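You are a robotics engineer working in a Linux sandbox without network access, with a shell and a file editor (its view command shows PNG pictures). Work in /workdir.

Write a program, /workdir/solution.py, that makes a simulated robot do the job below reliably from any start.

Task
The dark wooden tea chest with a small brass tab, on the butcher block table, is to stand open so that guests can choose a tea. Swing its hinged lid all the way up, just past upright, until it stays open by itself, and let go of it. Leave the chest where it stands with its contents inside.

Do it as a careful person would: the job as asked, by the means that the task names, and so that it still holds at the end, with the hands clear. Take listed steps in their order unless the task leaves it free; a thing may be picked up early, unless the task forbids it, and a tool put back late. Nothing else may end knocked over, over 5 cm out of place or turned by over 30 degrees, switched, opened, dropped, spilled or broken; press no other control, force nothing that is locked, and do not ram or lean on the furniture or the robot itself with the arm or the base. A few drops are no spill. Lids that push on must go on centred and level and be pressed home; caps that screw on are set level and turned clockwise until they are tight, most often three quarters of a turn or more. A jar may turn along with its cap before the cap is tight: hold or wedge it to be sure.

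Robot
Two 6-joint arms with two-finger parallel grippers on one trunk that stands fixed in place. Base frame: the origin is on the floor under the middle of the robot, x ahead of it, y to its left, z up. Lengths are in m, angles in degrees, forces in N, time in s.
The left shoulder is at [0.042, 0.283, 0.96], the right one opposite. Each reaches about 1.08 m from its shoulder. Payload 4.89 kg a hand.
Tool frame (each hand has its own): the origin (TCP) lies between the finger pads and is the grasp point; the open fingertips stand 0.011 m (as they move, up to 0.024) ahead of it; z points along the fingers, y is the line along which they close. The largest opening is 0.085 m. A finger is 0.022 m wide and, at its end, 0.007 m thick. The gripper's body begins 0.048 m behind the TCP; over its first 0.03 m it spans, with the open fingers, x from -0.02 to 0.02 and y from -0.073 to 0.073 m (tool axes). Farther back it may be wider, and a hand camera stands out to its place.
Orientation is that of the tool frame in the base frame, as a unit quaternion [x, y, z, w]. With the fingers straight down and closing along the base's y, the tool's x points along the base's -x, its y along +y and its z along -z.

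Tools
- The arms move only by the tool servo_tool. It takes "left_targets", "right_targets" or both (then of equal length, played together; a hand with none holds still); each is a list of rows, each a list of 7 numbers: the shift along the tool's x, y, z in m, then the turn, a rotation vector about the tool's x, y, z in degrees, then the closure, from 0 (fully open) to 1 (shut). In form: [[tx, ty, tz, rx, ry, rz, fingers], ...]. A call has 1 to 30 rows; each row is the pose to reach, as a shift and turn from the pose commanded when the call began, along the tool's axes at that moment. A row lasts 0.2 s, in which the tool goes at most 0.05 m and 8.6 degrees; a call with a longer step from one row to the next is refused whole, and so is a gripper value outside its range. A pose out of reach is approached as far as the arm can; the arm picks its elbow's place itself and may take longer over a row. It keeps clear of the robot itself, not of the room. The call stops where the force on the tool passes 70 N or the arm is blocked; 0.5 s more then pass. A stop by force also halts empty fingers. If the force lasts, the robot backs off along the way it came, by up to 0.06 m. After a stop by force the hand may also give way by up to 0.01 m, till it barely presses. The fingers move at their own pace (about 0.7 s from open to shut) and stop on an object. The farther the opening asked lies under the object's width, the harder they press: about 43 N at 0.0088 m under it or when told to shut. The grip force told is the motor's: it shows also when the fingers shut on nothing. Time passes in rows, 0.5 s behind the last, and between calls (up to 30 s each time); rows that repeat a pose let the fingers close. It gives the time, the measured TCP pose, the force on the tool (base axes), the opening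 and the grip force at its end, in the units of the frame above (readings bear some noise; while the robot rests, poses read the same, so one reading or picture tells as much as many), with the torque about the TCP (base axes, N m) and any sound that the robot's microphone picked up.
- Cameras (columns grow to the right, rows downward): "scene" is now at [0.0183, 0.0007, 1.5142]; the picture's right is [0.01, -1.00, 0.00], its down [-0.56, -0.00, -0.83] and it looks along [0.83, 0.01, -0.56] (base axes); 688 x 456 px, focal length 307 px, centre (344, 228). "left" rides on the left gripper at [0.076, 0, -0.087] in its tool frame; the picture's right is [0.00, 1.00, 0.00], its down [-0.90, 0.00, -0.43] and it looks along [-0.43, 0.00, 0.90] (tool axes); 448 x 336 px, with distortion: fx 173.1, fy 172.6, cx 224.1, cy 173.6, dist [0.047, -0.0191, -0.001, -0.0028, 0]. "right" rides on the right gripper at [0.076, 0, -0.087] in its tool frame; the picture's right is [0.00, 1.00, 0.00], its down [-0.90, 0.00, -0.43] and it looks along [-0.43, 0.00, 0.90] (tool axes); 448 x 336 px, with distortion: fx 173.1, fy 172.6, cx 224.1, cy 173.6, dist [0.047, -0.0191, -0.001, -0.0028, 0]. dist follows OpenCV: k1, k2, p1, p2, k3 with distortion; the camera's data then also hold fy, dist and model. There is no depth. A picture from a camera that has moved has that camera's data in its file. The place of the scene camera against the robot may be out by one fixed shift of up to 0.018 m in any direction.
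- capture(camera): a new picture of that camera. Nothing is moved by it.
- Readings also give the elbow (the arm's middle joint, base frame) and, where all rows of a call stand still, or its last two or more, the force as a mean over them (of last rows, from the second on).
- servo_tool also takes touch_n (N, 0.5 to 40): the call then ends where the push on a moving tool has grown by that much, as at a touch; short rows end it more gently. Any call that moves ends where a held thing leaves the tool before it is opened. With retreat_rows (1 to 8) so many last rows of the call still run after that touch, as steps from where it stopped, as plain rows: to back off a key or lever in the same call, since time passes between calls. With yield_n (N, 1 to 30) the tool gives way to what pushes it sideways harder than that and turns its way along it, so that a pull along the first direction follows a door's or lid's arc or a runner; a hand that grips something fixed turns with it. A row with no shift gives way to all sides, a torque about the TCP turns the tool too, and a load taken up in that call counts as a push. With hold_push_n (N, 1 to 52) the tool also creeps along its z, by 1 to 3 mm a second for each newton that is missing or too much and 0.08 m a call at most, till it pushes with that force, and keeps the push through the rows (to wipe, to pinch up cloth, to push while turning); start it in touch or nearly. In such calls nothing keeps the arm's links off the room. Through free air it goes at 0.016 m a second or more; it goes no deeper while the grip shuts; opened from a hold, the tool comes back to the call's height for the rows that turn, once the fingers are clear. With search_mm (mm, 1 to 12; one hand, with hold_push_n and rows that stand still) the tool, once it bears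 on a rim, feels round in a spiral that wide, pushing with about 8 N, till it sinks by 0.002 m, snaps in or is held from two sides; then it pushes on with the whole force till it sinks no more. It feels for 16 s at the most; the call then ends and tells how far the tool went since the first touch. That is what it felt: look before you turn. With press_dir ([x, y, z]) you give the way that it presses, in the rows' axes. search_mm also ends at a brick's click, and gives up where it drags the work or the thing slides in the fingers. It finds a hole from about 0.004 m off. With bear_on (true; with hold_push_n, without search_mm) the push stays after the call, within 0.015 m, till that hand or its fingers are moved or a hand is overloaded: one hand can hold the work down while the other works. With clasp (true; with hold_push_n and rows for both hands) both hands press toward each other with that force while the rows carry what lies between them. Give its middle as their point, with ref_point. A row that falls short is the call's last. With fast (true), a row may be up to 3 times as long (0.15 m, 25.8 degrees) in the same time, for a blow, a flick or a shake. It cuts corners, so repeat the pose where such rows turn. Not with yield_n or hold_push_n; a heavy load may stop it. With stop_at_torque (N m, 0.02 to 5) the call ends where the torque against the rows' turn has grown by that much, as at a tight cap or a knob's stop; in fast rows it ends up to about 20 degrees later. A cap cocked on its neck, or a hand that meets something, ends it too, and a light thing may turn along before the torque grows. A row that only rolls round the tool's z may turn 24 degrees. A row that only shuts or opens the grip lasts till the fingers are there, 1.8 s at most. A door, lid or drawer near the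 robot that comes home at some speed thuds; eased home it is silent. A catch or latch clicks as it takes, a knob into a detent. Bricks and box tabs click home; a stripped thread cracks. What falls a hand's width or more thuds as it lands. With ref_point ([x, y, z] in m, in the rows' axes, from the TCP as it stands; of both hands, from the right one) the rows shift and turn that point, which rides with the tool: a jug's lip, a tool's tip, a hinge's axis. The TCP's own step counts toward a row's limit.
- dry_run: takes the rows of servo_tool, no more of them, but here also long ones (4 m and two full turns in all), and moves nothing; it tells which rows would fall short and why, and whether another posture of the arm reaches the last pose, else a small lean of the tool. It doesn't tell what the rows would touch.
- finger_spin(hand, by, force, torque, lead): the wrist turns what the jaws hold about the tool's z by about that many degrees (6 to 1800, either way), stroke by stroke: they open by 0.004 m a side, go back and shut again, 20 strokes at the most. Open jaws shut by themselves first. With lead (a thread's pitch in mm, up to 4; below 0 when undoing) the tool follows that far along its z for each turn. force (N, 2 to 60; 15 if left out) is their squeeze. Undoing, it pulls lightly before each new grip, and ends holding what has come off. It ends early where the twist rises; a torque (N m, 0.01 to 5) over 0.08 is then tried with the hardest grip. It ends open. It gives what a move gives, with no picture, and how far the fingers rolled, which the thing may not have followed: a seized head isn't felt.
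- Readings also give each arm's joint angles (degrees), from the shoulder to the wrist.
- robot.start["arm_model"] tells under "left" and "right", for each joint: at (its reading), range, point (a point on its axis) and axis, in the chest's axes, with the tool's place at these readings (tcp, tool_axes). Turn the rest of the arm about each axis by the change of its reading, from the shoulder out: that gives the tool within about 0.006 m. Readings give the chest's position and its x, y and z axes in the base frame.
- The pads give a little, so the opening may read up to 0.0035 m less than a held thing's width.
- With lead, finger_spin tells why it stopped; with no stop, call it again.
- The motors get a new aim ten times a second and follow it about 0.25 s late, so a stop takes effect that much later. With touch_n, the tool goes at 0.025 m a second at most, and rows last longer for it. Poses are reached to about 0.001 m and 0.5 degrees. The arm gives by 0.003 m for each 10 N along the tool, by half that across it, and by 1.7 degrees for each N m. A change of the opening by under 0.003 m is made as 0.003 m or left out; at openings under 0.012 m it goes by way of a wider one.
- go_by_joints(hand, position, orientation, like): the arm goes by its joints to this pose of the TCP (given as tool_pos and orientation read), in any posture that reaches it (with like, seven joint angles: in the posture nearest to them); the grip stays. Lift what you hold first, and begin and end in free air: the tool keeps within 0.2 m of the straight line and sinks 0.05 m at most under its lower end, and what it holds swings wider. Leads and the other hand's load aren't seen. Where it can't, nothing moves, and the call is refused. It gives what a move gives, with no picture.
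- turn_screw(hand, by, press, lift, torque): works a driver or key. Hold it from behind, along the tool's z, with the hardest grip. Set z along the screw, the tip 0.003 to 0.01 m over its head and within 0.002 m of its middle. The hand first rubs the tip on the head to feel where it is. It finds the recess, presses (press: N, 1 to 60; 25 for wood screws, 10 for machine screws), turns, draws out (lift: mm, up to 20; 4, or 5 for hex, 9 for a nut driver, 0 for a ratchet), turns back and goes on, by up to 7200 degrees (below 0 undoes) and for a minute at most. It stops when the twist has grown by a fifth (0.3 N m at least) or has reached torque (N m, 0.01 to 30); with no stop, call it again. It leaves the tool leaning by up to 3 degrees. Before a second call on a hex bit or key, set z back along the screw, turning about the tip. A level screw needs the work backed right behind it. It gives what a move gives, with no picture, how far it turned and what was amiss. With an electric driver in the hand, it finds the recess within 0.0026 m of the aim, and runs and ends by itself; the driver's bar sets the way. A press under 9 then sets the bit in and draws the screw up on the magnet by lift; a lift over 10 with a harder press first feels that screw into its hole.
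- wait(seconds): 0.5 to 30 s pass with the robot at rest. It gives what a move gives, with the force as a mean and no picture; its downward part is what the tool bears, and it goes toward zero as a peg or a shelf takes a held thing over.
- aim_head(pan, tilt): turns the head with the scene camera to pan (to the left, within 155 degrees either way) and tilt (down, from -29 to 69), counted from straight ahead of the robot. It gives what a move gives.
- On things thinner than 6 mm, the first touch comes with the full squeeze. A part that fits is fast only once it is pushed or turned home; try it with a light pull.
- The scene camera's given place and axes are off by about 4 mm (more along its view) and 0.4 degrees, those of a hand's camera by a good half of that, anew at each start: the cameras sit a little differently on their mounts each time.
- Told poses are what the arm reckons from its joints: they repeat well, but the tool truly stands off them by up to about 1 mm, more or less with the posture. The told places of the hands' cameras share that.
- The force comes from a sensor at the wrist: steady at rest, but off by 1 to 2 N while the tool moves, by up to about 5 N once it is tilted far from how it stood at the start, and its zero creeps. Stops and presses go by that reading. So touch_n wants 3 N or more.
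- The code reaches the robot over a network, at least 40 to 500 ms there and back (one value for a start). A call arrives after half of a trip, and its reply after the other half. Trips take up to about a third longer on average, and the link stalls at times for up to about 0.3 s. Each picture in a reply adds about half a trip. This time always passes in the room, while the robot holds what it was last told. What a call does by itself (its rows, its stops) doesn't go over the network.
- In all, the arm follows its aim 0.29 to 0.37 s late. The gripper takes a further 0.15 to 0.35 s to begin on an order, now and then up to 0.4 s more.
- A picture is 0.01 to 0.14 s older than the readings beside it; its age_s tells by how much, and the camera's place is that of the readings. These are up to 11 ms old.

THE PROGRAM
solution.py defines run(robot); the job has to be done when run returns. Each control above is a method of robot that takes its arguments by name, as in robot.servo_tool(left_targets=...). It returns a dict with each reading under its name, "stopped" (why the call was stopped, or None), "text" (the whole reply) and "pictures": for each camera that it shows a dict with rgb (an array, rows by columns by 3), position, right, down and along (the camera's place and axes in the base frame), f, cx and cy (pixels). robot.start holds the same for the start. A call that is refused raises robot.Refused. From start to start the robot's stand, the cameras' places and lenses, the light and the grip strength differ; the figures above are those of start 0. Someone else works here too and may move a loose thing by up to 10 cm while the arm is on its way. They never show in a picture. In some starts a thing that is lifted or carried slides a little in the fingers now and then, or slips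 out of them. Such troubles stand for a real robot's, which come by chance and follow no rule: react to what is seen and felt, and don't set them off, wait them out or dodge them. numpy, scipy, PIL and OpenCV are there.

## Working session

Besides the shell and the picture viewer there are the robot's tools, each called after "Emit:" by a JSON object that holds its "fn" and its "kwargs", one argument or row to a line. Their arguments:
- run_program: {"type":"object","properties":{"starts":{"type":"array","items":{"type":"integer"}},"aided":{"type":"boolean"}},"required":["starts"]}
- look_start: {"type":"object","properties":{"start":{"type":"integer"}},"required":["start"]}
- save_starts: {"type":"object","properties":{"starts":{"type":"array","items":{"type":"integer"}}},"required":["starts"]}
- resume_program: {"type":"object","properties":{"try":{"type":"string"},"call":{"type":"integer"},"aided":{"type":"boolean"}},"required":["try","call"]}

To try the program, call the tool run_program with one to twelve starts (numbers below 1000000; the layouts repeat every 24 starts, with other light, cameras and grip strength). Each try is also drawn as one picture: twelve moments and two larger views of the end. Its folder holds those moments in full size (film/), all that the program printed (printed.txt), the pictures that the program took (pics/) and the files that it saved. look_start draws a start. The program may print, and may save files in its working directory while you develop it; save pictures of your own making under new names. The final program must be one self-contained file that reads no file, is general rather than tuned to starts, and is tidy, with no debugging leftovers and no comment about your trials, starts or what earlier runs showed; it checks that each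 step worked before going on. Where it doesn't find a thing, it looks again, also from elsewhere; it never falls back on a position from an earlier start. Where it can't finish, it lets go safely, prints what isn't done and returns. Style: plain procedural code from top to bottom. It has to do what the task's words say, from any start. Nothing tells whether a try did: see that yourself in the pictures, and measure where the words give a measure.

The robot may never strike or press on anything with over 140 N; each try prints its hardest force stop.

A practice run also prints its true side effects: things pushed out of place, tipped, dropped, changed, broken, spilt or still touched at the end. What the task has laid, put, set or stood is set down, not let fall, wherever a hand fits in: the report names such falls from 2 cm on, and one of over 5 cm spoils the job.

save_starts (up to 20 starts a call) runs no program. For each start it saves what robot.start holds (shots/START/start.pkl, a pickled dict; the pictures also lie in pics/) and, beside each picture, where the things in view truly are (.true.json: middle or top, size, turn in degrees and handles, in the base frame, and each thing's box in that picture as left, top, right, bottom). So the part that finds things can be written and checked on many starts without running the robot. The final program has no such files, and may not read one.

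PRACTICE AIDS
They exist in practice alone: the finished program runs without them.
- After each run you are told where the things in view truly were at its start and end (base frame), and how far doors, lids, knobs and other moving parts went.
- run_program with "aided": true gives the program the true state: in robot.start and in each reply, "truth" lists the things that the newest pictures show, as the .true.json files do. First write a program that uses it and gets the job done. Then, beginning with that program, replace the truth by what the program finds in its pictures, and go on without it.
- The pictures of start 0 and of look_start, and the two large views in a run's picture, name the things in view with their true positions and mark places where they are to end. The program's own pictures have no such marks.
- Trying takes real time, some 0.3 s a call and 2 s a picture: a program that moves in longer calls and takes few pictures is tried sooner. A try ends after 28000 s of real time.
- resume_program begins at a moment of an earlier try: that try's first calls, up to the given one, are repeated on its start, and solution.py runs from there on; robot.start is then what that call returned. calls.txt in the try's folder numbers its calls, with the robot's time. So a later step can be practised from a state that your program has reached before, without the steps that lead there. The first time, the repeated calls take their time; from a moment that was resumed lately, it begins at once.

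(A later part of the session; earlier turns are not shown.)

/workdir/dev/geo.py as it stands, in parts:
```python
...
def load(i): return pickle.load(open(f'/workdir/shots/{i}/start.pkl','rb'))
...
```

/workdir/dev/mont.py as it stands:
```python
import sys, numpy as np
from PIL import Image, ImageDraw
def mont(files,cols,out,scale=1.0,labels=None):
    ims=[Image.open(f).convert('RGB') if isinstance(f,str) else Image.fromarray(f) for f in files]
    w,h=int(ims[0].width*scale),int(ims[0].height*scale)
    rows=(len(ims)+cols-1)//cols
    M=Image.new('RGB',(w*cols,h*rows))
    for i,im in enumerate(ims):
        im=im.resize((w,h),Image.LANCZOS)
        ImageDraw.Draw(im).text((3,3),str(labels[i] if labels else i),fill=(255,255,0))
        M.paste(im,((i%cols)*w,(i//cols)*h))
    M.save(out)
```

Emit:
{"fn": "run_program", "kwargs": {
  "starts": [0],
  "aided": true
}}

```text
start 0: the program ran to its end; ended at 46 s after 35 calls; force stops 0; side effects: none; picture: runs/004_start0/film.png
truly, at the start (base frame, m): tea chest lid middle [0.792, -0.014, 0.959], turned to -0.0 degrees (shut 0.0, open 100.0); lid middle [0.856, 0.453, 1.037], turned -135.0 degrees
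truly, at the end (base frame, m): tea chest lid middle [0.838, -0.06, 1.004], turned to 100.0 degrees (shut 0.0, open 100.0); black tea sachet middle [0.737, -0.069, 0.926], turned -133.0 degrees; black tea sachet middle [0.737, -0.069, 0.921], turned -137.0 degrees; mint sachet middle [0.792, -0.014, 0.926], turned -133.0 degrees; tea chest middle [0.792, -0.014, 0.931], turned -135.0 degrees; mint sachet middle [0.792, -0.014, 0.916], turned -137.0 degrees; chamomile sachet middle [0.847, 0.041, 0.926], turned -135.0 degrees
truly, parts that move: tea chest lid turns from 0 (shut) to 100 (open) degrees: -0 at the start, -0 to 100 on the way, 100 at the end
, [0.737, -0.069, 0.926]), (None, [0.737, -0.069, 0.921]), (None, [0.792, -0.014, 0.931])]
4 rows 30.9 None [0.7916, -0.0127, 1.0796] [ 0.7908 -0.0128  1.0794] [-1.2, 1.3, 0.2] 0.0347 [16.3, 32.8, 0.0, 74.5, 144.8, 71.8, 67.7] [] [(61.6, [0.814, -0.036, 1.002]), (None, [0.737, -0.069, 0.926]), (None, [0.737, -0.069, 0.921]), (None, [0.792, -0.014, 0.931])]
4 rows 32.6 None [0.801, -0.0231, 1.0847] [ 0.8015 -0.0235  1.0855] [-1.4, 1.9, 0.2] 0.0347 [17.2, 34.7, 0.0, 69.4, 140.1, 72.9, 67.8] [] [(69.0, [0.818, -0.04, 1.004]), (None, [0.737, -0.069, 0.926]), (None, [0.737, -0.069, 0.921]), (None, [0.792, -0.014, 0.931])]
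5 rows 34.5 None [0.8153, -0.0386, 1.0905] [ 0.8155 -0.0375  1.0902] [-1.0, 1.4, 0.3] 0.0347 [18.4, 38.2, 0.0, 60.8, 132.1, 74.9, 67.9] [] [(79.5, [0.825, -0.047, 1.006]), (None, [0.737, -0.069, 0.926]), (None, [0.737, -0.069, 0.921]), (None, [0.792, -0.014, 0.931])]
2 rows 35.9 None [0.823, -0.0445, 1.0913] [ 0.8226 -0.0446  1.0914] [-1.0, 1.1, -0.1] 0.0347 [18.7, 40.3, 0.0, 56.4, 128.2, 75.3, 68.0] [] [(84.1, [0.828, -0.05, 1.006]), (None, [0.737, -0.069, 0.926]), (None, [0.737, -0.069, 0.921]), (None, [0.792, -0.014, 0.931])]
3 rows 37.5 None [0.8297, -0.0514, 1.0915] [ 0.8298 -0.0518  1.0917] [-1.3, 1.2, 0.1] 0.0347 [19.3, 42.2, 0.0, 52.5, 125.4, 76.4, 68.0] [] [(89.2, [0.831, -0.053, 1.006]), (None, [0.737, -0.069, 0.926]), (None, [0.737, -0.069, 0.921]), (None, [0.792, -0.014, 0.931])]
2 rows 38.9 None [0.8354, -0.0575, 1.0916] [ 0.8356 -0.0576  1.0913] [-1.2, 0.9, 0.1] 0.0347 [19.7, 44.2, 0.0, 48.1, 121.7, 77.1, 68.1] [] [(100.0, [0.838, -0.06, 1.004]), (None, [0.737, -0.069, 0.926]), (None, [0.737, -0.069, 0.921]), (None, [0.792, -0.014, 0.931])]
2 rows 40.2 None [0.8416, -0.064, 1.0901] [ 0.8413 -0.0633  1.0904] [-0.9, 1.4, -0.2] 0.0347 [20.1, 46.6, 0.0, 43.3, 118.0, 77.5, 67.9] [] [(100.0, [0.838, -0.06, 1.004]), (None, [0.737, -0.069, 0.926]), (None, [0.737, -0.069, 0.921]), (None, [0.792, -0.014, 0.931])]
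4 rows 43.3 None [0.8416, -0.064, 1.0901] [ 0.8416 -0.064   1.0901] [-1.0, 1.2, -0.1] 0.0599 [20.1, 46.6, 0.0, 43.4, 118.0, 77.5, 67.9] [] [(100.0, [0.838, -0.06, 1.004]), (None, [0.737, -0.069, 0.926]), (None, [0.737, -0.069, 0.921]), (None, [0.792, -0.014, 0.931])]
6 rows 45.4 None [0.806, -0.0275, 1.1764] [ 0.8061 -0.0279  1.1763] [-0.6, 1.0, -0.3] 0.0599 [18.4, 38.0, 0.0, 45.6, 111.2, 76.7, 66.4] [] [(100.0, [0.838, -0.06, 1.004]), (None, [0.737, -0.069, 0.926]), (None, [0.737, -0.069, 0.921]), (None, [0.792, -0.014, 0.931])]
```

```bash
cd /workdir; grep rows runs/004_start0/printed.txt | sed -E 's/, \(None, \[0.737[^)]*\)//g' | cut -c1-250; ls runs/004_start0/pics | grep png | tr '\n' ' '; python3 -c "
import sys,glob; sys.path.insert(0,'dev')
from mont import *
fs=sorted(glob.glob('runs/004_start0/pics/*_left.png'))[1:]+sorted(glob.glob('runs/004_start0/pics/*_right.png'))[1:]
mont(fs,4,'dev/m1.png',1,[f[-13:] for f in fs])"
```

```text
9 rows 2.6 None [0.6787, -0.0994, 1.0543] [ 0.6795 -0.0995  1.054 ] [-1.4, 0.3, 0.5] 0.0851 [9.5, 14.9, 0.0, 100.4, 144.8, 70.5, -30.2] [] [(-0.0, [0.792, -0.014, 0.959]), (None, [0.792, -0.014, 0.931])]
9 rows 5.3 None [0.7363, 0.0418, 1.0243] [0.7361 0.0419 1.024 ] [-0.9, 1.3, 0.1] 0.0851 [13.9, 26.4, 0.0, 89.1, 146.3, 72.9, 63.4] [] [(-0.0, [0.792, -0.014, 0.959]), (None, [0.792, -0.014, 0.931])]
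4 rows 7.8 None [0.7201, 0.0571, 0.986] [0.7205 0.0575 0.9862] [-1.6, 1.3, 0.2] 0.0347 [8.8, 31.7, 0.0, 107.2, 193.2, 59.3, 70.1] [] [(-0.0, [0.792, -0.014, 0.959]), (None, [0.792, -0.014, 0.931])]
4 rows 10.2 None [0.7441, 0.0334, 0.9693] [0.7438 0.0342 0.9692] [-1.6, 1.4, 0.1] 0.0347 [10.7, 36.7, 0.0, 101.9, 193.9, 60.8, 71.3] [] [(-0.0, [0.792, -0.014, 0.959]), (None, [0.792, -0.014, 0.931])]
15 rows 14.8 None [0.7567, 0.0217, 1.0374] [0.7568 0.0212 1.0376] [-1.9, 1.6, -0.3] 0.0347 [12.7, 29.6, 0.0, 93.3, 169.3, 65.3, 68.2] [] [(30.2, [0.798, -0.02, 0.984]), (None, [0.792, -0.014, 0.931])]
4 rows 17.3 None [0.7512, 0.0274, 1.0236] [0.7512 0.0268 1.0237] [-1.6, 1.7, -0.1] 0.0347 [12.2, 30.2, 0.0, 96.3, 174.9, 64.5, 68.9] [] [(22.6, [0.796, -0.018, 0.978]), (None, [0.792, -0.014, 0.931])]
16 rows 21.4 None [0.7755, 0.0014, 1.067] [0.7762 0.0018 1.0667] [-1.9, 1.6, -0.5] 0.0347 [14.9, 30.4, 0.0, 83.0, 154.6, 69.1, 67.8] [] [(49.6, [0.807, -0.029, 0.996]), (None, [0.792, -0.014, 0.931])]
5 rows 24.1 None [0.7687, 0.0102, 1.0566] [0.7676 0.0104 1.0561] [-1.2, 1.2, -0.4] 0.0347 [14.1, 29.7, 0.0, 86.9, 159.5, 67.9, 67.8] [] [(42.2, [0.803, -0.025, 0.992]), (None, [0.792, -0.014, 0.931])]
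17 rows 28.5 None [0.8005, -0.023, 1.0858] [ 0.8015 -0.0235  1.0855] [-1.4, 1.7, -0.2] 0.0347 [17.0, 34.7, 0.0, 69.2, 139.4, 72.4, 67.6] [] [(68.9, [0.818, -0.04, 1.004]), (None, [0.792, -0.014, 0.931])]
4 rows 30.9 None [0.7916, -0.0127, 1.0796] [ 0.7908 -0.0128  1.0794] [-1.2, 1.3, 0.2] 0.0347 [16.3, 32.8, 0.0, 74.5, 144.8, 71.8, 67.7] [] [(61.6, [0.814, -0.036, 1.002]), (None, [0.792, -0.014, 0.931])]
4 rows 32.6 None [0.801, -0.0231, 1.0847] [ 0.8015 -0.0235  1.0855] [-1.4, 1.9, 0.2] 0.0347 [17.2, 34.7, 0.0, 69.4, 140.1, 72.9, 67.8] [] [(69.0, [0.818, -0.04, 1.004]), (None, [0.792, -0.014, 0.931])]
5 rows 34.5 None [0.8153, -0.0386, 1.0905] [ 0.8155 -0.0375  1.0902] [-1.0, 1.4, 0.3] 0.0347 [18.4, 38.2, 0.0, 60.8, 132.1, 74.9, 67.9] [] [(79.5, [0.825, -0.047, 1.006]), (None, [0.792, -0.014, 0.931])]
2 rows 35.9 None [0.823, -0.0445, 1.0913] [ 0.8226 -0.0446  1.0914] [-1.0, 1.1, -0.1] 0.0347 [18.7, 40.3, 0.0, 56.4, 128.2, 75.3, 68.0] [] [(84.1, [0.828, -0.05, 1.006]), (None, [0.792, -0.014, 0.931])]
3 rows 37.5 None [0.8297, -0.0514, 1.0915] [ 0.8298 -0.0518  1.0917] [-1.3, 1.2, 0.1] 0.0347 [19.3, 42.2, 0.0, 52.5, 125.4, 76.4, 68.0] [] [(89.2, [0.831, -0.053, 1.006]), (None, [0.792, -0.014, 0.931])]
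2 rows 38.9 None [0.8354, -0.0575, 1.0916] [ 0.8356 -0.0576  1.0913] [-1.2, 0.9, 0.1] 0.0347 [19.7, 44.2, 0.0, 48.1, 121.7, 77.1, 68.1] [] [(100.0, [0.838, -0.06, 1.004]), (None, [0.792, -0.014, 0.931])]
2 rows 40.2 None [0.8416, -0.064, 1.0901] [ 0.8413 -0.0633  1.0904] [-0.9, 1.4, -0.2] 0.0347 [20.1, 46.6, 0.0, 43.3, 118.0, 77.5, 67.9] [] [(100.0, [0.838, -0.06, 1.004]), (None, [0.792, -0.014, 0.931])]
4 rows 43.3 None [0.8416, -0.064, 1.0901] [ 0.8416 -0.064   1.0901] [-1.0, 1.2, -0.1] 0.0599 [20.1, 46.6, 0.0, 43.4, 118.0, 77.5, 67.9] [] [(100.0, [0.838, -0.06, 1.004]), (None, [0.792, -0.014, 0.931])]
6 rows 45.4 None [0.806, -0.0275, 1.1764] [ 0.8061 -0.0279  1.1763] [-0.6, 1.0, -0.3] 0.0599 [18.4, 38.0, 0.0, 45.6, 111.2, 76.7, 66.4] [] [(100.0, [0.838, -0.06, 1.004]), (None, [0.792, -0.014, 0.931])]
000_left.png 000_right.png 000_scene.png 004_left.png 005_right.png 007_left.png 008_right.png 010_left.png 012_right.png 014_left.png 015_right.png 019_left.png 020_right.png 024_left.png 025_right.png 035_left.png 036_right.png 040_left.png 041_right.png 042_scene.png 
```

View /workdir/dev/m1.png

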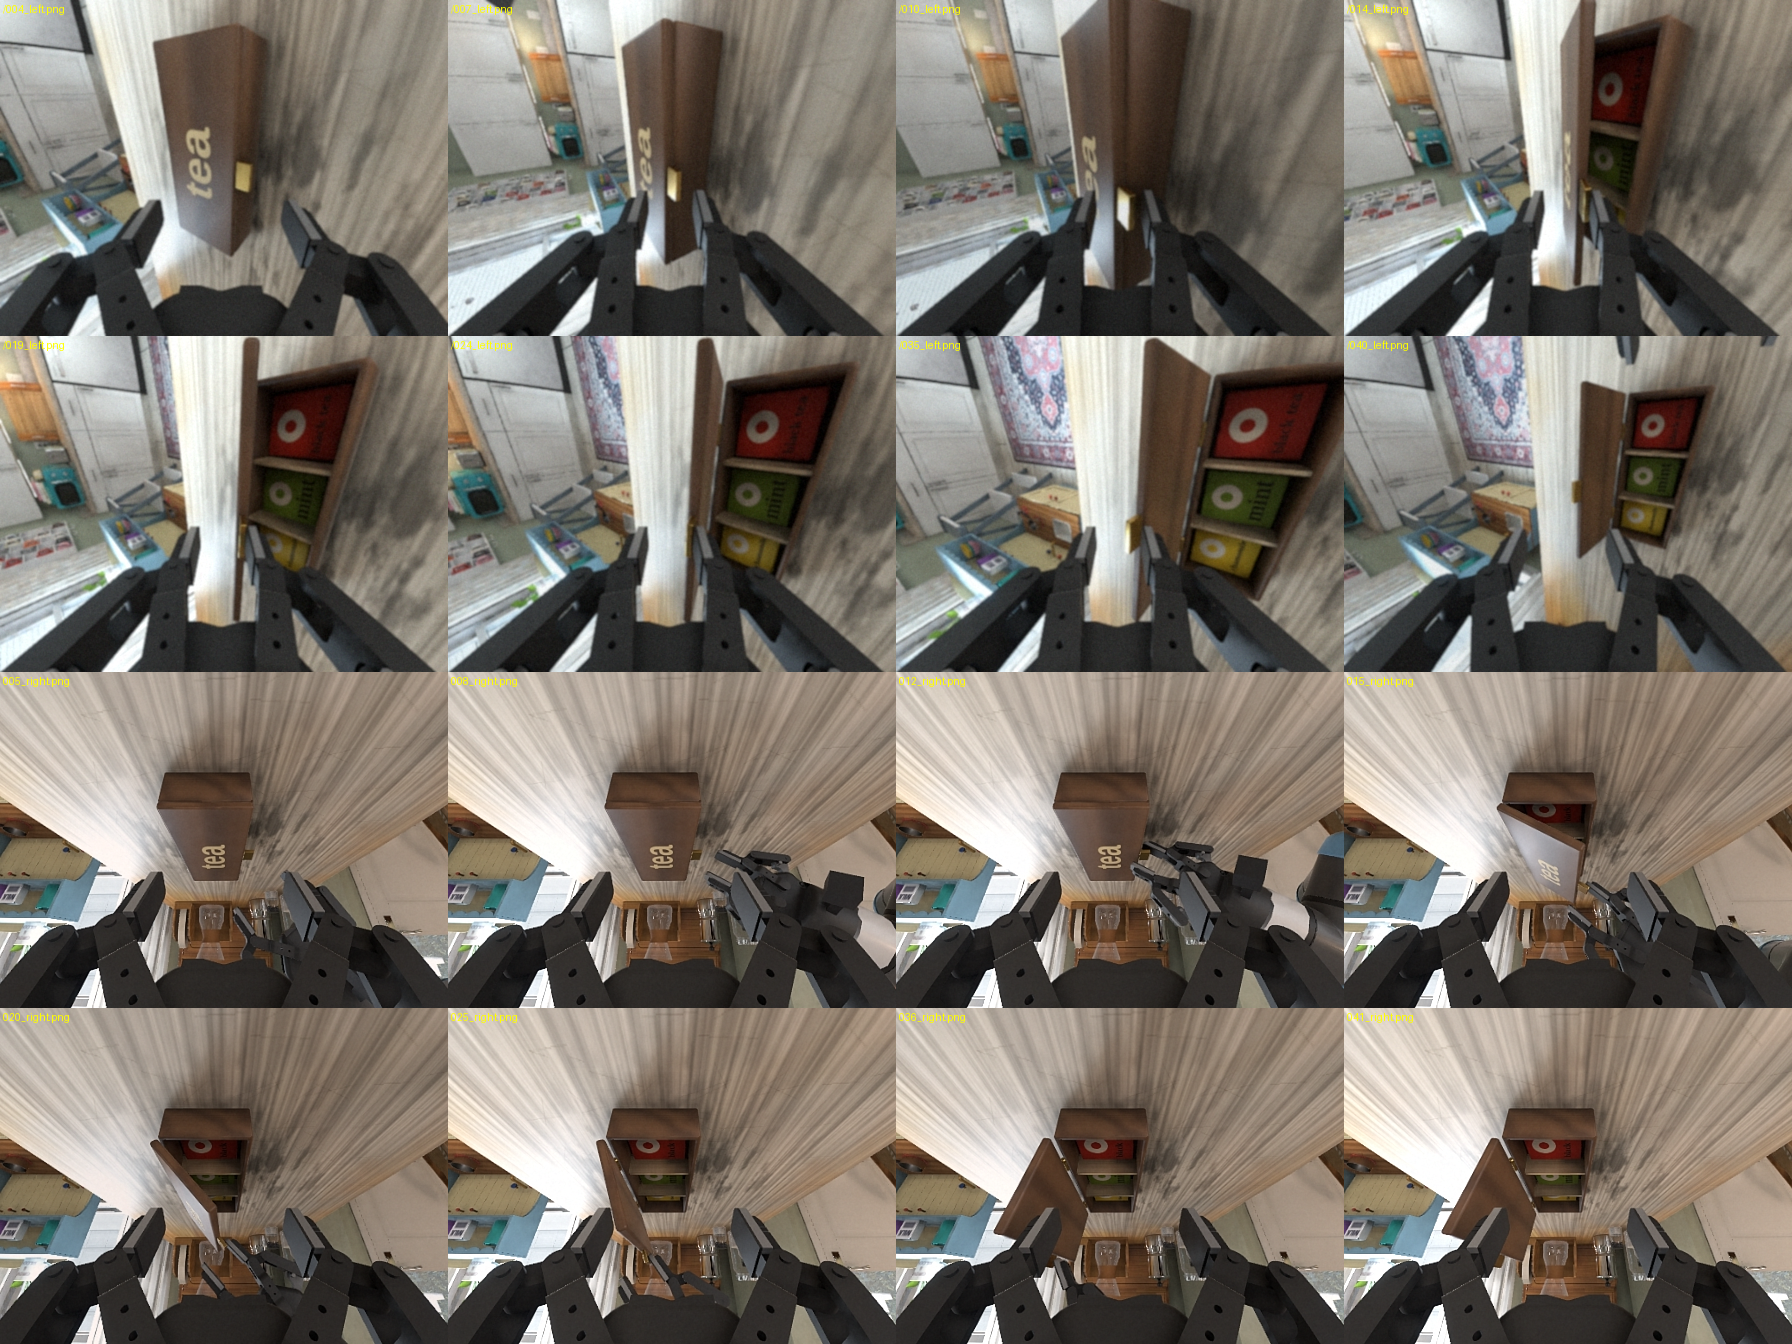

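```bash
cd /workdir; cat > solution.py <<'E'
import numpy as np, pickle
from scipy.spatial.transform import Rotation as Rot
UP=np.array([0,0,1.])
def pose(r,hand='left'):
    return np.array(r[hand+'_tool_pos']),Rot.from_quat(r[hand+'_orientation']).as_matrix()
def tr(r):
    d={t['name']:t for t in r.get('truth',[])}
    return d.get('tea chest lid',{}).get('now'),d.get('tea chest lid',{}).get('pivot'),d.get('tea chest',{}).get('yaw')
def go(robot,r,way,hand='left',step=0.04,turn=7.0,**kw):
    p0,R0=pose(r,hand); rows=[]; p,R=p0,R0
    for q,Q,g in way:
        rv=Rot.from_matrix(R.T@Q).as_rotvec()
        n=int(max(1,np.ceil(np.linalg.norm(q-p)/step),np.ceil(np.degrees(np.linalg.norm(rv))/turn)))
        for k in range(1,n+1):
            pk=p+(q-p)*k/n; Rk=R@Rot.from_rotvec(rv*k/n).as_matrix()
            rows.append([*map(float,R0.T@(pk-p0)),*map(float,Rot.from_matrix(R0.T@Rk).as_rotvec(degrees=True)),float(1-g/0.085)])
        p,R=q,Q
    r=robot.servo_tool(**{hand+'_targets':rows},**kw)
    print(len(rows),'rows',r['clock'],r['stopped'],np.round(1000*(r[hand+'_tool_pos']-p),1),r[hand+'_ft_force'],r[hand+'_opening'],r[hand+'_joint angles'][3],tr(r),{k:v for k,v in r.items() if 'sound' in k or 'hear' in k})
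    return r
def run(robot):
    r=robot.start; log=[('start',r)]
    S={}
    def frame(r):
        t=[t for t in r['truth'] if t['name']=='tea chest lid']
        if not t: return
        t=t[0]
        piv=np.array(t['pivot']); a=np.array(t['axis']); a/=np.linalg.norm(a); n=np.cross(UP,a)
        S.update(piv=piv,n=n,a=a)
    frame(r)
    def ori(e):
        e=np.radians(e); z=-np.cos(e)*S['n']-np.sin(e)*UP; x=-S['a']
        return np.c_[x,np.cross(z,x),z]
    def lid(al,rr,tt):
        n=S['n']; al=np.radians(al); return S['piv']+rr*(np.cos(al)*n+np.sin(al)*UP)+tt*(-np.sin(al)*n+np.cos(al)*UP)
    def hand(al,rr,tt,e,g):
        Q=ori(e); return lid(al,rr,tt)-Q[:,1]*g/2-Q[:,2]*0.024,Q,g
    def snap(name,cam='left'):
        c=robot.capture(camera=cam); log.append((name,c)); return c
    r=go(robot,r,[(lid(0,0.12,0.18)+0.04*S['a'],ori(62),0.085)]); frame(snap('v1')); snap('s1','scene')
    r=go(robot,r,[(lid(0,0.19,0.08),ori(42),0.085)]); frame(snap('v2'))
    r=go(robot,r,[hand(0,0.14,0.005,30,0.04)],step=0.02); frame(snap('v3'))
    r=go(robot,r,[hand(0,0.108,-0.012,30,0.04)],step=0.01)
    E=55.
    def H(al):
        e=np.interp(al,[0,25,100],[30,45,E]); b=np.radians(e-al); B=np.radians(100-E)
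        g1=(0.012+0.01*np.tan(B))/np.cos(B); r1=0.108-g1*np.sin(B)
        rr=np.interp(al,[0,14,25,100],[0.108,0.108,0.09,r1]); g=np.interp(al,[0,50,70],[0.04,0.04,g1])
        return hand(al,rr,min(0,0.002-(0.118-rr)*np.tan(b)),e,g)
    r=go(robot,r,[H(0),H(5),H(10),H(14)],step=0.006); snap('lift')
    r=go(robot,r,[H(x) for x in [17,20,22.5,25]],step=0.006); snap('deep')
    r=go(robot,r,[H(x) for x in range(30,81,5)],step=0.01)
    for al in [84,88,92,95,97,99]:
        r=go(robot,r,[H(al)],step=0.005)
    snap('top')
    p,Q=pose(r)
    r=go(robot,r,[(p,Q,0.06)]*4)
    r=go(robot,r,[(p-0.08*Q[:,2],Q,0.06),(p-0.12*Q[:,2]+0.02*S['a'],Q,0.085)],step=0.02)
    snap('end'); snap('s2','scene')
    pickle.dump(log,open('log.pkl','wb'))
E
```

```text
(no output)
```

Emit:
{"fn": "run_program", "kwargs": {
  "starts": [1,2,3,14,18,20],
  "aided": true
}}

```text
start 1: the program ran to its end; ended at 28 s after 24 calls; force stops 0; side effects: none; picture: runs/005_start1/film.png
truly, at the start (base frame, m): tea chest lid middle [0.792, 0.057, 0.959], turned to -0.0 degrees (shut 0.0, open 100.0)
truly, at the end (base frame, m): tea chest lid middle [0.838, 0.011, 1.004], turned to 100.0 degrees (shut 0.0, open 100.0); mint sachet middle [0.792, 0.056, 0.926], turned -133.0 degrees; tea chest middle [0.792, 0.056, 0.931], turned -135.0 degrees; chamomile sachet middle [0.847, 0.112, 0.926], turned -135.0 degrees; mint sachet middle [0.792, 0.056, 0.916], turned -137.0 degrees; black tea sachet middle [0.737, 0.001, 0.926], turned -133.0 degrees; black tea sachet middle [0.737, 0.001, 0.921], turned -137.0 degrees
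truly, parts that move: tea chest lid turns from 0 (shut) to 100 (open) degrees: -0 at the start, -0 to 100 on the way, 100 at the end
10 rows 2.7 None [ 0.1 -0.5 -0.5] [-1.2, -0.1, 0.0] 0.0851 72.6 (-0.0, [0.828, 0.021, 0.954], -135.0) {}
4 rows 4.7 None [-0.   0.1  0.2] [-0.8, 0.7, 0.2] 0.0851 111.2 (-0.0, [0.828, 0.021, 0.954], -135.0) {}
4 rows 7.1 None [ 0.1 -0.1 -0.1] [-1.4, 1.3, -0.1] 0.04 111.7 (-0.0, [0.828, 0.021, 0.954], -135.0) {}
4 rows 8.8 None [-0.1 -0.3  0.2] [-1.9, 1.1, 0.1] 0.04 107.0 (-0.0, [0.828, 0.021, 0.954], -135.0) {}
8 rows 11.1 None [ 0.1  1.1 -0.2] [-1.4, 1.6, -0.8] 0.04 102.2 (13.5, [0.828, 0.021, 0.954], -135.0) {}
6 rows 13.2 None [-0.1 -0.6  0.3] [-1.5, 0.5, 0.0] 0.04 94.3 (24.8, [0.828, 0.02, 0.954], -135.0) {}
13 rows 16.8 None [ 0.1  0.3 -0.2] [-1.1, 0.7, 0.1] 0.0313 72.2 (78.6, [0.828, 0.02, 0.954], -135.0) {}
2 rows 17.9 None [-0.1 -0.2  0.2] [-1.4, 0.2, 0.0] 0.0313 70.2 (82.8, [0.828, 0.02, 0.954], -135.0) {}
2 rows 19.1 None [-0.1 -0.2  0.2] [-0.8, 0.4, 0.4] 0.0313 68.7 (86.9, [0.828, 0.02, 0.954], -135.0) {}
2 rows 20.3 None [ 0.2  0.4 -0.2] [-0.8, 0.4, 0.6] 0.0313 66.9 (96.3, [0.828, 0.02, 0.954], -135.0) {}
1 rows 21.2 None [ 0.6  0.4 -0. ] [-0.4, 0.3, 1.1] 0.0313 65.0 (99.2, [0.828, 0.02, 0.954], -135.0) {}
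1 rows 22.2 None [-0.3 -0.6  0.2] [-1.2, 0.8, 0.4] 0.0313 63.9 (100.0, [0.828, 0.02, 0.954], -135.0) {}
1 rows 23.1 None [ 0.1  0.4 -0.1] [-1.3, 0.5, -0.1] 0.0313 63.8 (100.0, [0.828, 0.02, 0.954], -135.0) {}
4 rows 25.2 None [0.2 0.1 0. ] [-1.5, 0.7, -0.2] 0.0605 63.7 (100.0, [0.828, 0.02, 0.954], -135.0) {}
8 rows 27.6 None [ 0.4 -1.3  0.7] [-1.8, -0.1, -0.3] 0.0851 65.6 (100.0, [0.828, 0.02, 0.954], -135.0) {}

start 2: the program ran to its end; ended at 30 s after 24 calls; force stops 0; side effects: none; picture: runs/005_start2/film.png
truly, at the start (base frame, m): tea chest lid middle [0.756, 0.022, 0.959], turned to -0.0 degrees (shut 0.0, open 100.0)
truly, at the end (base frame, m): tea chest lid middle [0.802, -0.024, 1.004], turned to 100.0 degrees (shut 0.0, open 100.0); mint sachet middle [0.757, 0.021, 0.926], turned -133.0 degrees; tea chest middle [0.757, 0.021, 0.931], turned -135.0 degrees; chamomile sachet middle [0.812, 0.076, 0.926], turned -135.0 degrees; mint sachet middle [0.757, 0.021, 0.916], turned -137.0 degrees; black tea sachet middle [0.702, -0.034, 0.926], turned -133.0 degrees; black tea sachet middle [0.702, -0.034, 0.921], turned -137.0 degrees
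truly, parts that move: tea chest lid turns from 0 (shut) to 100 (open) degrees: -0 at the start, -0 to 100 on the way, 100 at the end
9 rows 2.6 None [-0.1  0.4 -0.3] [0.3, 0.5, 3.0] 0.0853 76.8 (-0.0, [0.793, -0.015, 0.954], -135.0) {}
4 rows 4.7 None [-0.3 -0.9  0.4] [0.7, 0.8, 3.8] 0.0853 114.6 (-0.0, [0.793, -0.015, 0.954], -135.0) {}
4 rows 7.2 None [ 0.3 -0.  -0.5] [0.7, 1.7, 4.3] 0.0399 115.1 (-0.0, [0.793, -0.015, 0.954], -135.0) {}
4 rows 9.1 None [0.1 0.  0.4] [1.5, 0.9, 4.2] 0.0399 110.3 (-0.0, [0.793, -0.015, 0.954], -135.0) {}
8 rows 11.6 None [ 0.1 -0.6 -0.4] [1.0, 1.0, 3.1] 0.0399 105.3 (14.2, [0.793, -0.015, 0.954], -135.0) {}
6 rows 13.8 None [-0.4  0.4  0.7] [0.3, 1.9, 3.0] 0.0399 97.8 (25.1, [0.793, -0.015, 0.954], -135.0) {}
13 rows 17.5 None [-0.1 -0.2 -0.3] [0.2, 0.9, 2.6] 0.0328 75.9 (79.0, [0.793, -0.015, 0.954], -135.0) {}
2 rows 18.7 None [ 0.2  0.6 -0.4] [0.0, 0.2, 3.2] 0.0328 74.1 (82.8, [0.793, -0.015, 0.954], -135.0) {}
2 rows 20.0 None [-0.6 -0.2  0.2] [-0.2, 0.6, 3.1] 0.0328 71.8 (86.7, [0.793, -0.015, 0.954], -135.0) {}
2 rows 21.2 None [ 0.8 -0.3  0.2] [0.3, 0.4, 2.5] 0.0328 70.3 (98.4, [0.793, -0.015, 0.954], -135.0) {}
1 rows 22.3 None [0.1 0.2 0.1] [0.1, 0.4, 2.4] 0.0328 68.8 (100.0, [0.793, -0.015, 0.954], -135.0) {}
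1 rows 23.3 None [-0.6  0.4 -0.1] [0.2, 0.2, 2.9] 0.0328 67.7 (100.0, [0.793, -0.015, 0.954], -135.0) {}
1 rows 24.4 None [ 0.1 -0.4 -0.2] [0.0, 0.4, 2.5] 0.0328 66.9 (100.0, [0.793, -0.015, 0.954], -135.0) {}
4 rows 26.8 None [-0.2  0.1  0. ] [0.4, 0.1, 2.4] 0.0601 67.4 (100.0, [0.793, -0.015, 0.954], -135.0) {}
7 rows 29.1 None [ 0.6 -0.3  0.3] [1.3, 0.4, 2.5] 0.0848 69.1 (100.0, [0.793, -0.015, 0.954], -135.0) {}

start 3: the program ran to its end; ended at 28 s after 24 calls; force stops 0; side effects: none; picture: runs/005_start3/film.png
truly, at the start (base frame, m): tea chest lid middle [0.792, -0.014, 0.959], turned to -0.0 degrees (shut 0.0, open 100.0)
truly, at the end (base frame, m): tea chest lid middle [0.838, -0.06, 1.004], turned to 100.0 degrees (shut 0.0, open 100.0); mint sachet middle [0.792, -0.014, 0.926], turned -133.0 degrees; tea chest middle [0.792, -0.014, 0.931], turned -135.0 degrees; mint sachet middle [0.792, -0.014, 0.921], turned -133.0 degrees; chamomile sachet middle [0.847, 0.041, 0.926], turned -135.0 degrees; mint sachet middle [0.792, -0.014, 0.916], turned -137.0 degrees; black tea sachet middle [0.737, -0.07, 0.926], turned -133.0 degrees; black tea sachet middle [0.737, -0.07, 0.921], turned -137.0 degrees
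truly, parts that move: tea chest lid turns from 0 (shut) to 100 (open) degrees: -0 at the start, -0 to 100 on the way, 100 at the end
11 rows 2.9 None [ 0.3 -0.  -0.1] [-0.2, 0.5, -0.6] 0.0852 67.2 (-0.0, [0.828, -0.05, 0.954], -135.0) {}
4 rows 4.8 None [-0.4 -0.4 -0.8] [0.1, 0.6, -1.3] 0.0852 107.3 (-0.0, [0.828, -0.05, 0.954], -135.0) {}
3 rows 6.9 None [-0.1 -0.9  0.4] [-0.6, 1.2, -1.2] 0.0404 106.9 (-0.0, [0.828, -0.05, 0.954], -135.0) {}
4 rows 8.6 None [-0.   0.3 -0.3] [-0.4, 1.0, -1.1] 0.0404 101.7 (-0.0, [0.828, -0.05, 0.954], -135.0) {}
8 rows 10.9 None [ 0.   0.8 -0.1] [0.1, 1.1, -1.8] 0.0404 97.1 (13.6, [0.828, -0.05, 0.954], -135.0) {}
6 rows 13.0 None [-0.4 -0.3  0.2] [-1.1, 1.2, -1.0] 0.0404 88.6 (24.5, [0.828, -0.05, 0.954], -135.0) {}
14 rows 17.3 None [0.9 0.5 0.4] [-0.6, 0.9, -0.9] 0.03 64.7 (79.2, [0.828, -0.05, 0.954], -135.0) {}
2 rows 18.4 None [-1.  -0.4 -0.5] [0.0, 0.9, -1.0] 0.03 63.0 (82.8, [0.828, -0.05, 0.954], -135.0) {}
2 rows 19.6 None [0.3 0.2 0.8] [-0.5, 0.6, -0.6] 0.03 60.5 (86.9, [0.828, -0.05, 0.954], -135.0) {}
2 rows 20.7 None [ 0.2 -0.6 -0.3] [-0.7, 0.2, -0.4] 0.03 57.8 (96.2, [0.828, -0.05, 0.954], -135.0) {}
1 rows 21.6 None [-0.1  0.4  0.4] [-0.3, 0.5, -0.6] 0.03 56.7 (98.5, [0.828, -0.05, 0.954], -135.0) {}
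1 rows 22.5 None [ 0.4 -0.1 -0.9] [0.2, 0.8, -0.4] 0.03 55.9 (100.0, [0.828, -0.05, 0.954], -135.0) {}
1 rows 23.4 None [-0.   0.6  0.8] [-0.3, 0.5, -0.8] 0.03 54.6 (100.0, [0.828, -0.05, 0.954], -135.0) {}
4 rows 25.5 None [ 0.   0.  -0.1] [-0.5, 0.6, -1.0] 0.06 54.7 (100.0, [0.828, -0.05, 0.954], -135.0) {}
8 rows 27.9 None [ 0.9 -0.4  0. ] [-0.1, 0.1, -1.2] 0.0852 58.4 (100.0, [0.828, -0.05, 0.954], -135.0) {}

start 14: the program ran to its end; ended at 34 s after 24 calls; force stops 0; side effects: none; picture: runs/005_start14/film.png
truly, at the start (base frame, m): tea chest lid middle [0.756, 0.022, 0.959], turned to -0.0 degrees (shut 0.0, open 100.0); tea chest middle [0.757, 0.021, 0.931], turned -135.0 degrees
truly, at the end (base frame, m): tea chest lid middle [0.802, -0.024, 1.004], turned to 100.0 degrees (shut 0.0, open 100.0); mint sachet middle [0.757, 0.021, 0.926], turned -133.0 degrees; tea chest middle [0.757, 0.021, 0.931], turned -135.0 degrees; mint sachet middle [0.757, 0.021, 0.921], turned -134.0 degrees; chamomile sachet middle [0.812, 0.076, 0.926], turned -135.0 degrees; mint sachet middle [0.757, 0.021, 0.916], turned -137.0 degrees; black tea sachet middle [0.702, -0.034, 0.926], turned -133.0 degrees; black tea sachet middle [0.702, -0.034, 0.921], turned -137.0 degrees
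truly, parts that move: tea chest lid turns from 0 (shut) to 100 (open) degrees: -0 at the start, -0 to 100 on the way, 100 at the end
8 rows 2.5 None [-0.4  0.2 -0.7] [1.3, 0.3, 0.3] 0.0851 76.8 (-0.0, [0.793, -0.015, 0.954], -135.0) {}
4 rows 5.4 None [ 0.9 -0.1 -0.2] [3.3, 0.0, -0.4] 0.0851 114.6 (-0.0, [0.793, -0.015, 0.954], -135.0) {}
3 rows 7.5 None [-0.1  0.2  0.3] [4.2, -0.3, -0.8] 0.04 115.2 (-0.0, [0.793, -0.015, 0.954], -135.0) {}
4 rows 9.8 None [-0.  -0.1 -0.2] [4.1, -0.4, -0.5] 0.04 110.3 (-0.0, [0.793, -0.015, 0.954], -135.0) {}
8 rows 12.4 None [-0.3  0.3  0.2] [3.5, 0.0, -1.0] 0.04 105.5 (14.2, [0.793, -0.015, 0.954], -135.0) {}
6 rows 15.0 None [ 0.4 -0.1 -0.2] [2.8, 0.7, -0.2] 0.04 97.7 (25.0, [0.793, -0.015, 0.954], -135.0) {}
14 rows 19.9 None [-0.7  0.   0.8] [2.2, 0.5, -0.7] 0.0301 75.8 (79.5, [0.793, -0.015, 0.954], -135.0) {}
2 rows 21.3 None [ 0.2 -0.3 -0.4] [2.6, 0.6, 0.0] 0.0301 74.0 (84.0, [0.793, -0.015, 0.954], -135.0) {}
2 rows 22.7 None [ 0.6 -0.   0.2] [2.0, 0.2, -0.2] 0.0301 71.8 (87.8, [0.793, -0.015, 0.954], -135.0) {}
2 rows 24.1 None [-0.2  0.  -0.4] [2.6, 0.6, -0.3] 0.0301 70.6 (96.6, [0.793, -0.015, 0.954], -135.0) {}
1 rows 25.3 None [-0.5  0.2  0.5] [2.7, 0.3, 0.4] 0.0301 68.9 (99.3, [0.793, -0.015, 0.954], -135.0) {}
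1 rows 26.4 None [ 0.3  0.1 -0.4] [2.2, 0.3, 0.1] 0.0301 67.6 (100.0, [0.793, -0.015, 0.954], -135.0) {}
1 rows 27.6 None [ 0.4 -0.5  0.4] [2.6, 0.4, 0.1] 0.0301 66.9 (100.0, [0.793, -0.015, 0.954], -135.0) {}
4 rows 30.5 None [0.1 0.2 0.1] [2.5, 0.5, 0.1] 0.06 66.9 (100.0, [0.793, -0.015, 0.954], -135.0) {}
7 rows 32.9 None [-0.3  0.5 -1. ] [2.4, 0.3, -0.2] 0.0851 69.8 (100.0, [0.793, -0.015, 0.954], -135.0) {}

start 18: the program ran to its end; ended at 31 s after 24 calls; force stops 0; side effects: none; picture: runs/005_start18/film.png
truly, at the start (base frame, m): tea chest lid middle [0.827, 0.022, 0.959], turned to -0.0 degrees (shut 0.0, open 100.0)
truly, at the end (base frame, m): tea chest lid middle [0.873, -0.024, 1.004], turned to 100.0 degrees (shut 0.0, open 100.0); mint sachet middle [0.827, 0.021, 0.926], turned -133.0 degrees; tea chest middle [0.827, 0.021, 0.931], turned -135.0 degrees; mint sachet middle [0.827, 0.021, 0.921], turned -134.0 degrees; chamomile sachet middle [0.883, 0.076, 0.926], turned -135.0 degrees; mint sachet middle [0.827, 0.021, 0.916], turned -137.0 degrees; black tea sachet middle [0.772, -0.034, 0.926], turned -133.0 degrees; black tea sachet middle [0.772, -0.034, 0.921], turned -137.0 degrees
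truly, parts that move: tea chest lid turns from 0 (shut) to 100 (open) degrees: -0 at the start, -0 to 100 on the way, 100 at the end
12 rows 3.2 None [-0.3  0.1  0.1] [0.8, 1.0, 1.3] 0.0853 63.1 (-0.0, [0.863, -0.015, 0.954], -135.0) {}
4 rows 5.5 None [-0.7 -0.1 -0.3] [1.6, 1.5, 0.6] 0.0853 103.8 (-0.0, [0.863, -0.015, 0.954], -135.0) {}
4 rows 8.2 None [ 0.3 -0.3 -0. ] [1.5, 2.5, 1.2] 0.0396 103.5 (-0.0, [0.863, -0.015, 0.954], -135.0) {}
4 rows 10.2 None [ 0.3 -0.3  0.2] [1.7, 2.4, 1.1] 0.0396 98.4 (-0.0, [0.863, -0.015, 0.954], -135.0) {}
8 rows 12.6 None [ 0.2  0.5 -0.6] [1.5, 1.5, -0.1] 0.0396 93.5 (13.8, [0.863, -0.015, 0.954], -135.0) {}
6 rows 15.0 None [-0.9  0.2  1. ] [0.9, 2.5, 0.3] 0.0396 85.7 (25.1, [0.864, -0.015, 0.954], -135.0) {}
13 rows 18.9 None [ 0.2 -0.2 -0.4] [1.4, 1.3, 0.4] 0.0308 60.4 (79.4, [0.864, -0.015, 0.954], -135.0) {}
2 rows 20.1 None [ 0.8 -0.2  0.2] [0.8, 1.6, 0.7] 0.0308 58.6 (83.8, [0.864, -0.015, 0.954], -135.0) {}
2 rows 21.4 None [-0.3  0.2 -0.5] [1.1, 1.6, 1.0] 0.0308 56.8 (87.0, [0.864, -0.015, 0.954], -135.0) {}
2 rows 22.6 None [0.2 0.  0.6] [1.3, 1.6, 0.9] 0.0308 54.1 (97.0, [0.864, -0.015, 0.954], -135.0) {}
1 rows 23.6 None [ 0.4  0.3 -0.3] [1.0, 1.5, 1.3] 0.0308 52.2 (99.2, [0.864, -0.015, 0.954], -135.0) {}
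1 rows 24.7 None [-0.8 -0.2  0.2] [1.0, 1.8, 0.3] 0.0308 51.5 (100.0, [0.864, -0.015, 0.954], -135.0) {}
1 rows 25.7 None [-0.2 -0.2  0.1] [0.8, 1.4, 0.8] 0.0308 49.9 (100.0, [0.864, -0.015, 0.954], -135.0) {}
4 rows 28.3 None [0.1 0.1 0.1] [0.8, 1.6, 0.9] 0.0596 49.8 (100.0, [0.864, -0.015, 0.954], -135.0) {}
7 rows 30.5 None [ 0.8  0.5 -0. ] [1.2, 0.7, 0.5] 0.0853 53.3 (100.0, [0.864, -0.015, 0.954], -135.0) {}

start 20: the program ran to its end; ended at 36 s after 24 calls; force stops 0; side effects: none; picture: runs/005_start20/film.png
truly, at the start (base frame, m): tea chest lid middle [0.756, 0.022, 0.959], turned to -0.0 degrees (shut 0.0, open 100.0)
truly, at the end (base frame, m): tea chest lid middle [0.802, -0.025, 1.004], turned to 100.0 degrees (shut 0.0, open 100.0); mint sachet middle [0.757, 0.021, 0.926], turned -133.0 degrees; tea chest middle [0.757, 0.021, 0.931], turned -135.0 degrees; mint sachet middle [0.757, 0.021, 0.921], turned -134.0 degrees; chamomile sachet middle [0.812, 0.076, 0.926], turned -135.0 degrees; mint sachet middle [0.757, 0.021, 0.916], turned -137.0 degrees; black tea sachet middle [0.702, -0.034, 0.926], turned -133.0 degrees; black tea sachet middle [0.702, -0.034, 0.921], turned -137.0 degrees
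truly, parts that move: tea chest lid turns from 0 (shut) to 100 (open) degrees: -0 at the start, -0 to 100 on the way, 100 at the end
10 rows 3.0 None [ 0.3  0.5 -0.4] [-0.8, 0.4, 1.3] 0.0852 76.8 (-0.0, [0.793, -0.015, 0.954], -135.0) {}
4 rows 6.2 None [-0.5 -0.7 -0.1] [-0.4, 1.3, 2.3] 0.0852 114.7 (-0.0, [0.793, -0.015, 0.954], -135.0) {}
4 rows 9.3 None [ 0.   0.2 -0.1] [-0.4, 1.3, 3.4] 0.0399 115.2 (-0.0, [0.793, -0.015, 0.954], -135.0) {}
4 rows 11.7 None [ 0.5 -0.9  0.3] [0.0, 1.9, 3.6] 0.0399 110.2 (-0.0, [0.793, -0.015, 0.954], -135.0) {}
8 rows 14.3 None [-0.9  0.6  0.3] [-0.7, 2.0, 1.9] 0.0399 105.7 (13.8, [0.793, -0.015, 0.954], -135.0) {}
6 rows 17.2 None [0.5 0.2 0.1] [-1.4, 0.8, 1.8] 0.0399 97.4 (25.0, [0.793, -0.015, 0.954], -135.0) {}
14 rows 21.6 None [-0.   0.   0.4] [-0.6, 1.4, 2.7] 0.0313 75.9 (79.4, [0.793, -0.015, 0.954], -135.0) {}
2 rows 23.0 None [ 0.4  0.4 -0.5] [-0.1, 1.2, 2.0] 0.0313 74.0 (83.2, [0.793, -0.015, 0.954], -135.0) {}
2 rows 24.5 None [ 0.  -0.   0.6] [-0.5, 0.5, 1.7] 0.0313 72.1 (87.4, [0.793, -0.015, 0.954], -135.0) {}
2 rows 25.9 None [-0.4 -0.1 -0.5] [-0.2, 0.8, 2.8] 0.0313 70.2 (96.7, [0.793, -0.015, 0.954], -135.0) {}
1 rows 27.1 None [0.5 0.2 0.4] [-0.3, 0.4, 2.4] 0.0313 68.6 (99.9, [0.793, -0.015, 0.954], -135.0) {}
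1 rows 28.4 None [-0.5 -0.  -0.6] [-0.4, 1.1, 1.8] 0.0313 68.3 (100.0, [0.793, -0.015, 0.954], -135.0) {}
1 rows 29.6 None [ 0.4 -0.6  0.4] [0.2, 0.3, 2.1] 0.0313 66.9 (100.0, [0.793, -0.015, 0.954], -135.0) {}
4 rows 32.5 None [ 0.2  0.1 -0.1] [-0.1, 0.7, 2.1] 0.06 67.0 (100.0, [0.793, -0.015, 0.954], -135.0) {}
8 rows 35.1 None [-0.3  0.3 -0.5] [-0.2, -0.5, 1.3] 0.0852 69.8 (100.0, [0.793, -0.015, 0.954], -135.0) {}
```

```bash
cd /workdir; ls runs/005_start1 runs/005_start1/pics | tr '\n' ' '; python3 -c "
import sys,glob,pickle; sys.path.insert(0,'dev')
from mont import *
ims=[];lab=[]
for s in [1,2,3,14,18,20]:
    log=dict(pickle.load(open(f'runs/005_start{s}/log.pkl','rb')))
    for k in ['v1','v2','v3','lift','end']:
        ims.append(log[k]['pictures']['left']['rgb']);lab.append(f'{s} {k}')
print(log['v1'].keys()); print(log['v1']['text'])
mont(ims,5,'dev/m1.png',0.85,lab)"
```

```text
runs/005_start1: calls.txt film film.png log.pkl pics printed.txt solution.py  runs/005_start1/pics: 000_left.json 000_left.png 000_right.json 000_right.png 000_scene.json 000_scene.png 002_left.json 002_left.png 003_scene.json 003_scene.png 005_left.json 005_left.png 007_left.json 007_left.png 011_left.json 011_left.png 013_left.json 013_left.png 023_left.json 023_left.png 027_left.json 027_left.png 028_scene.json 028_scene.png dict_keys(['stopped', 'text', 'taken', 'truth', 'pictures'])
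taken
```

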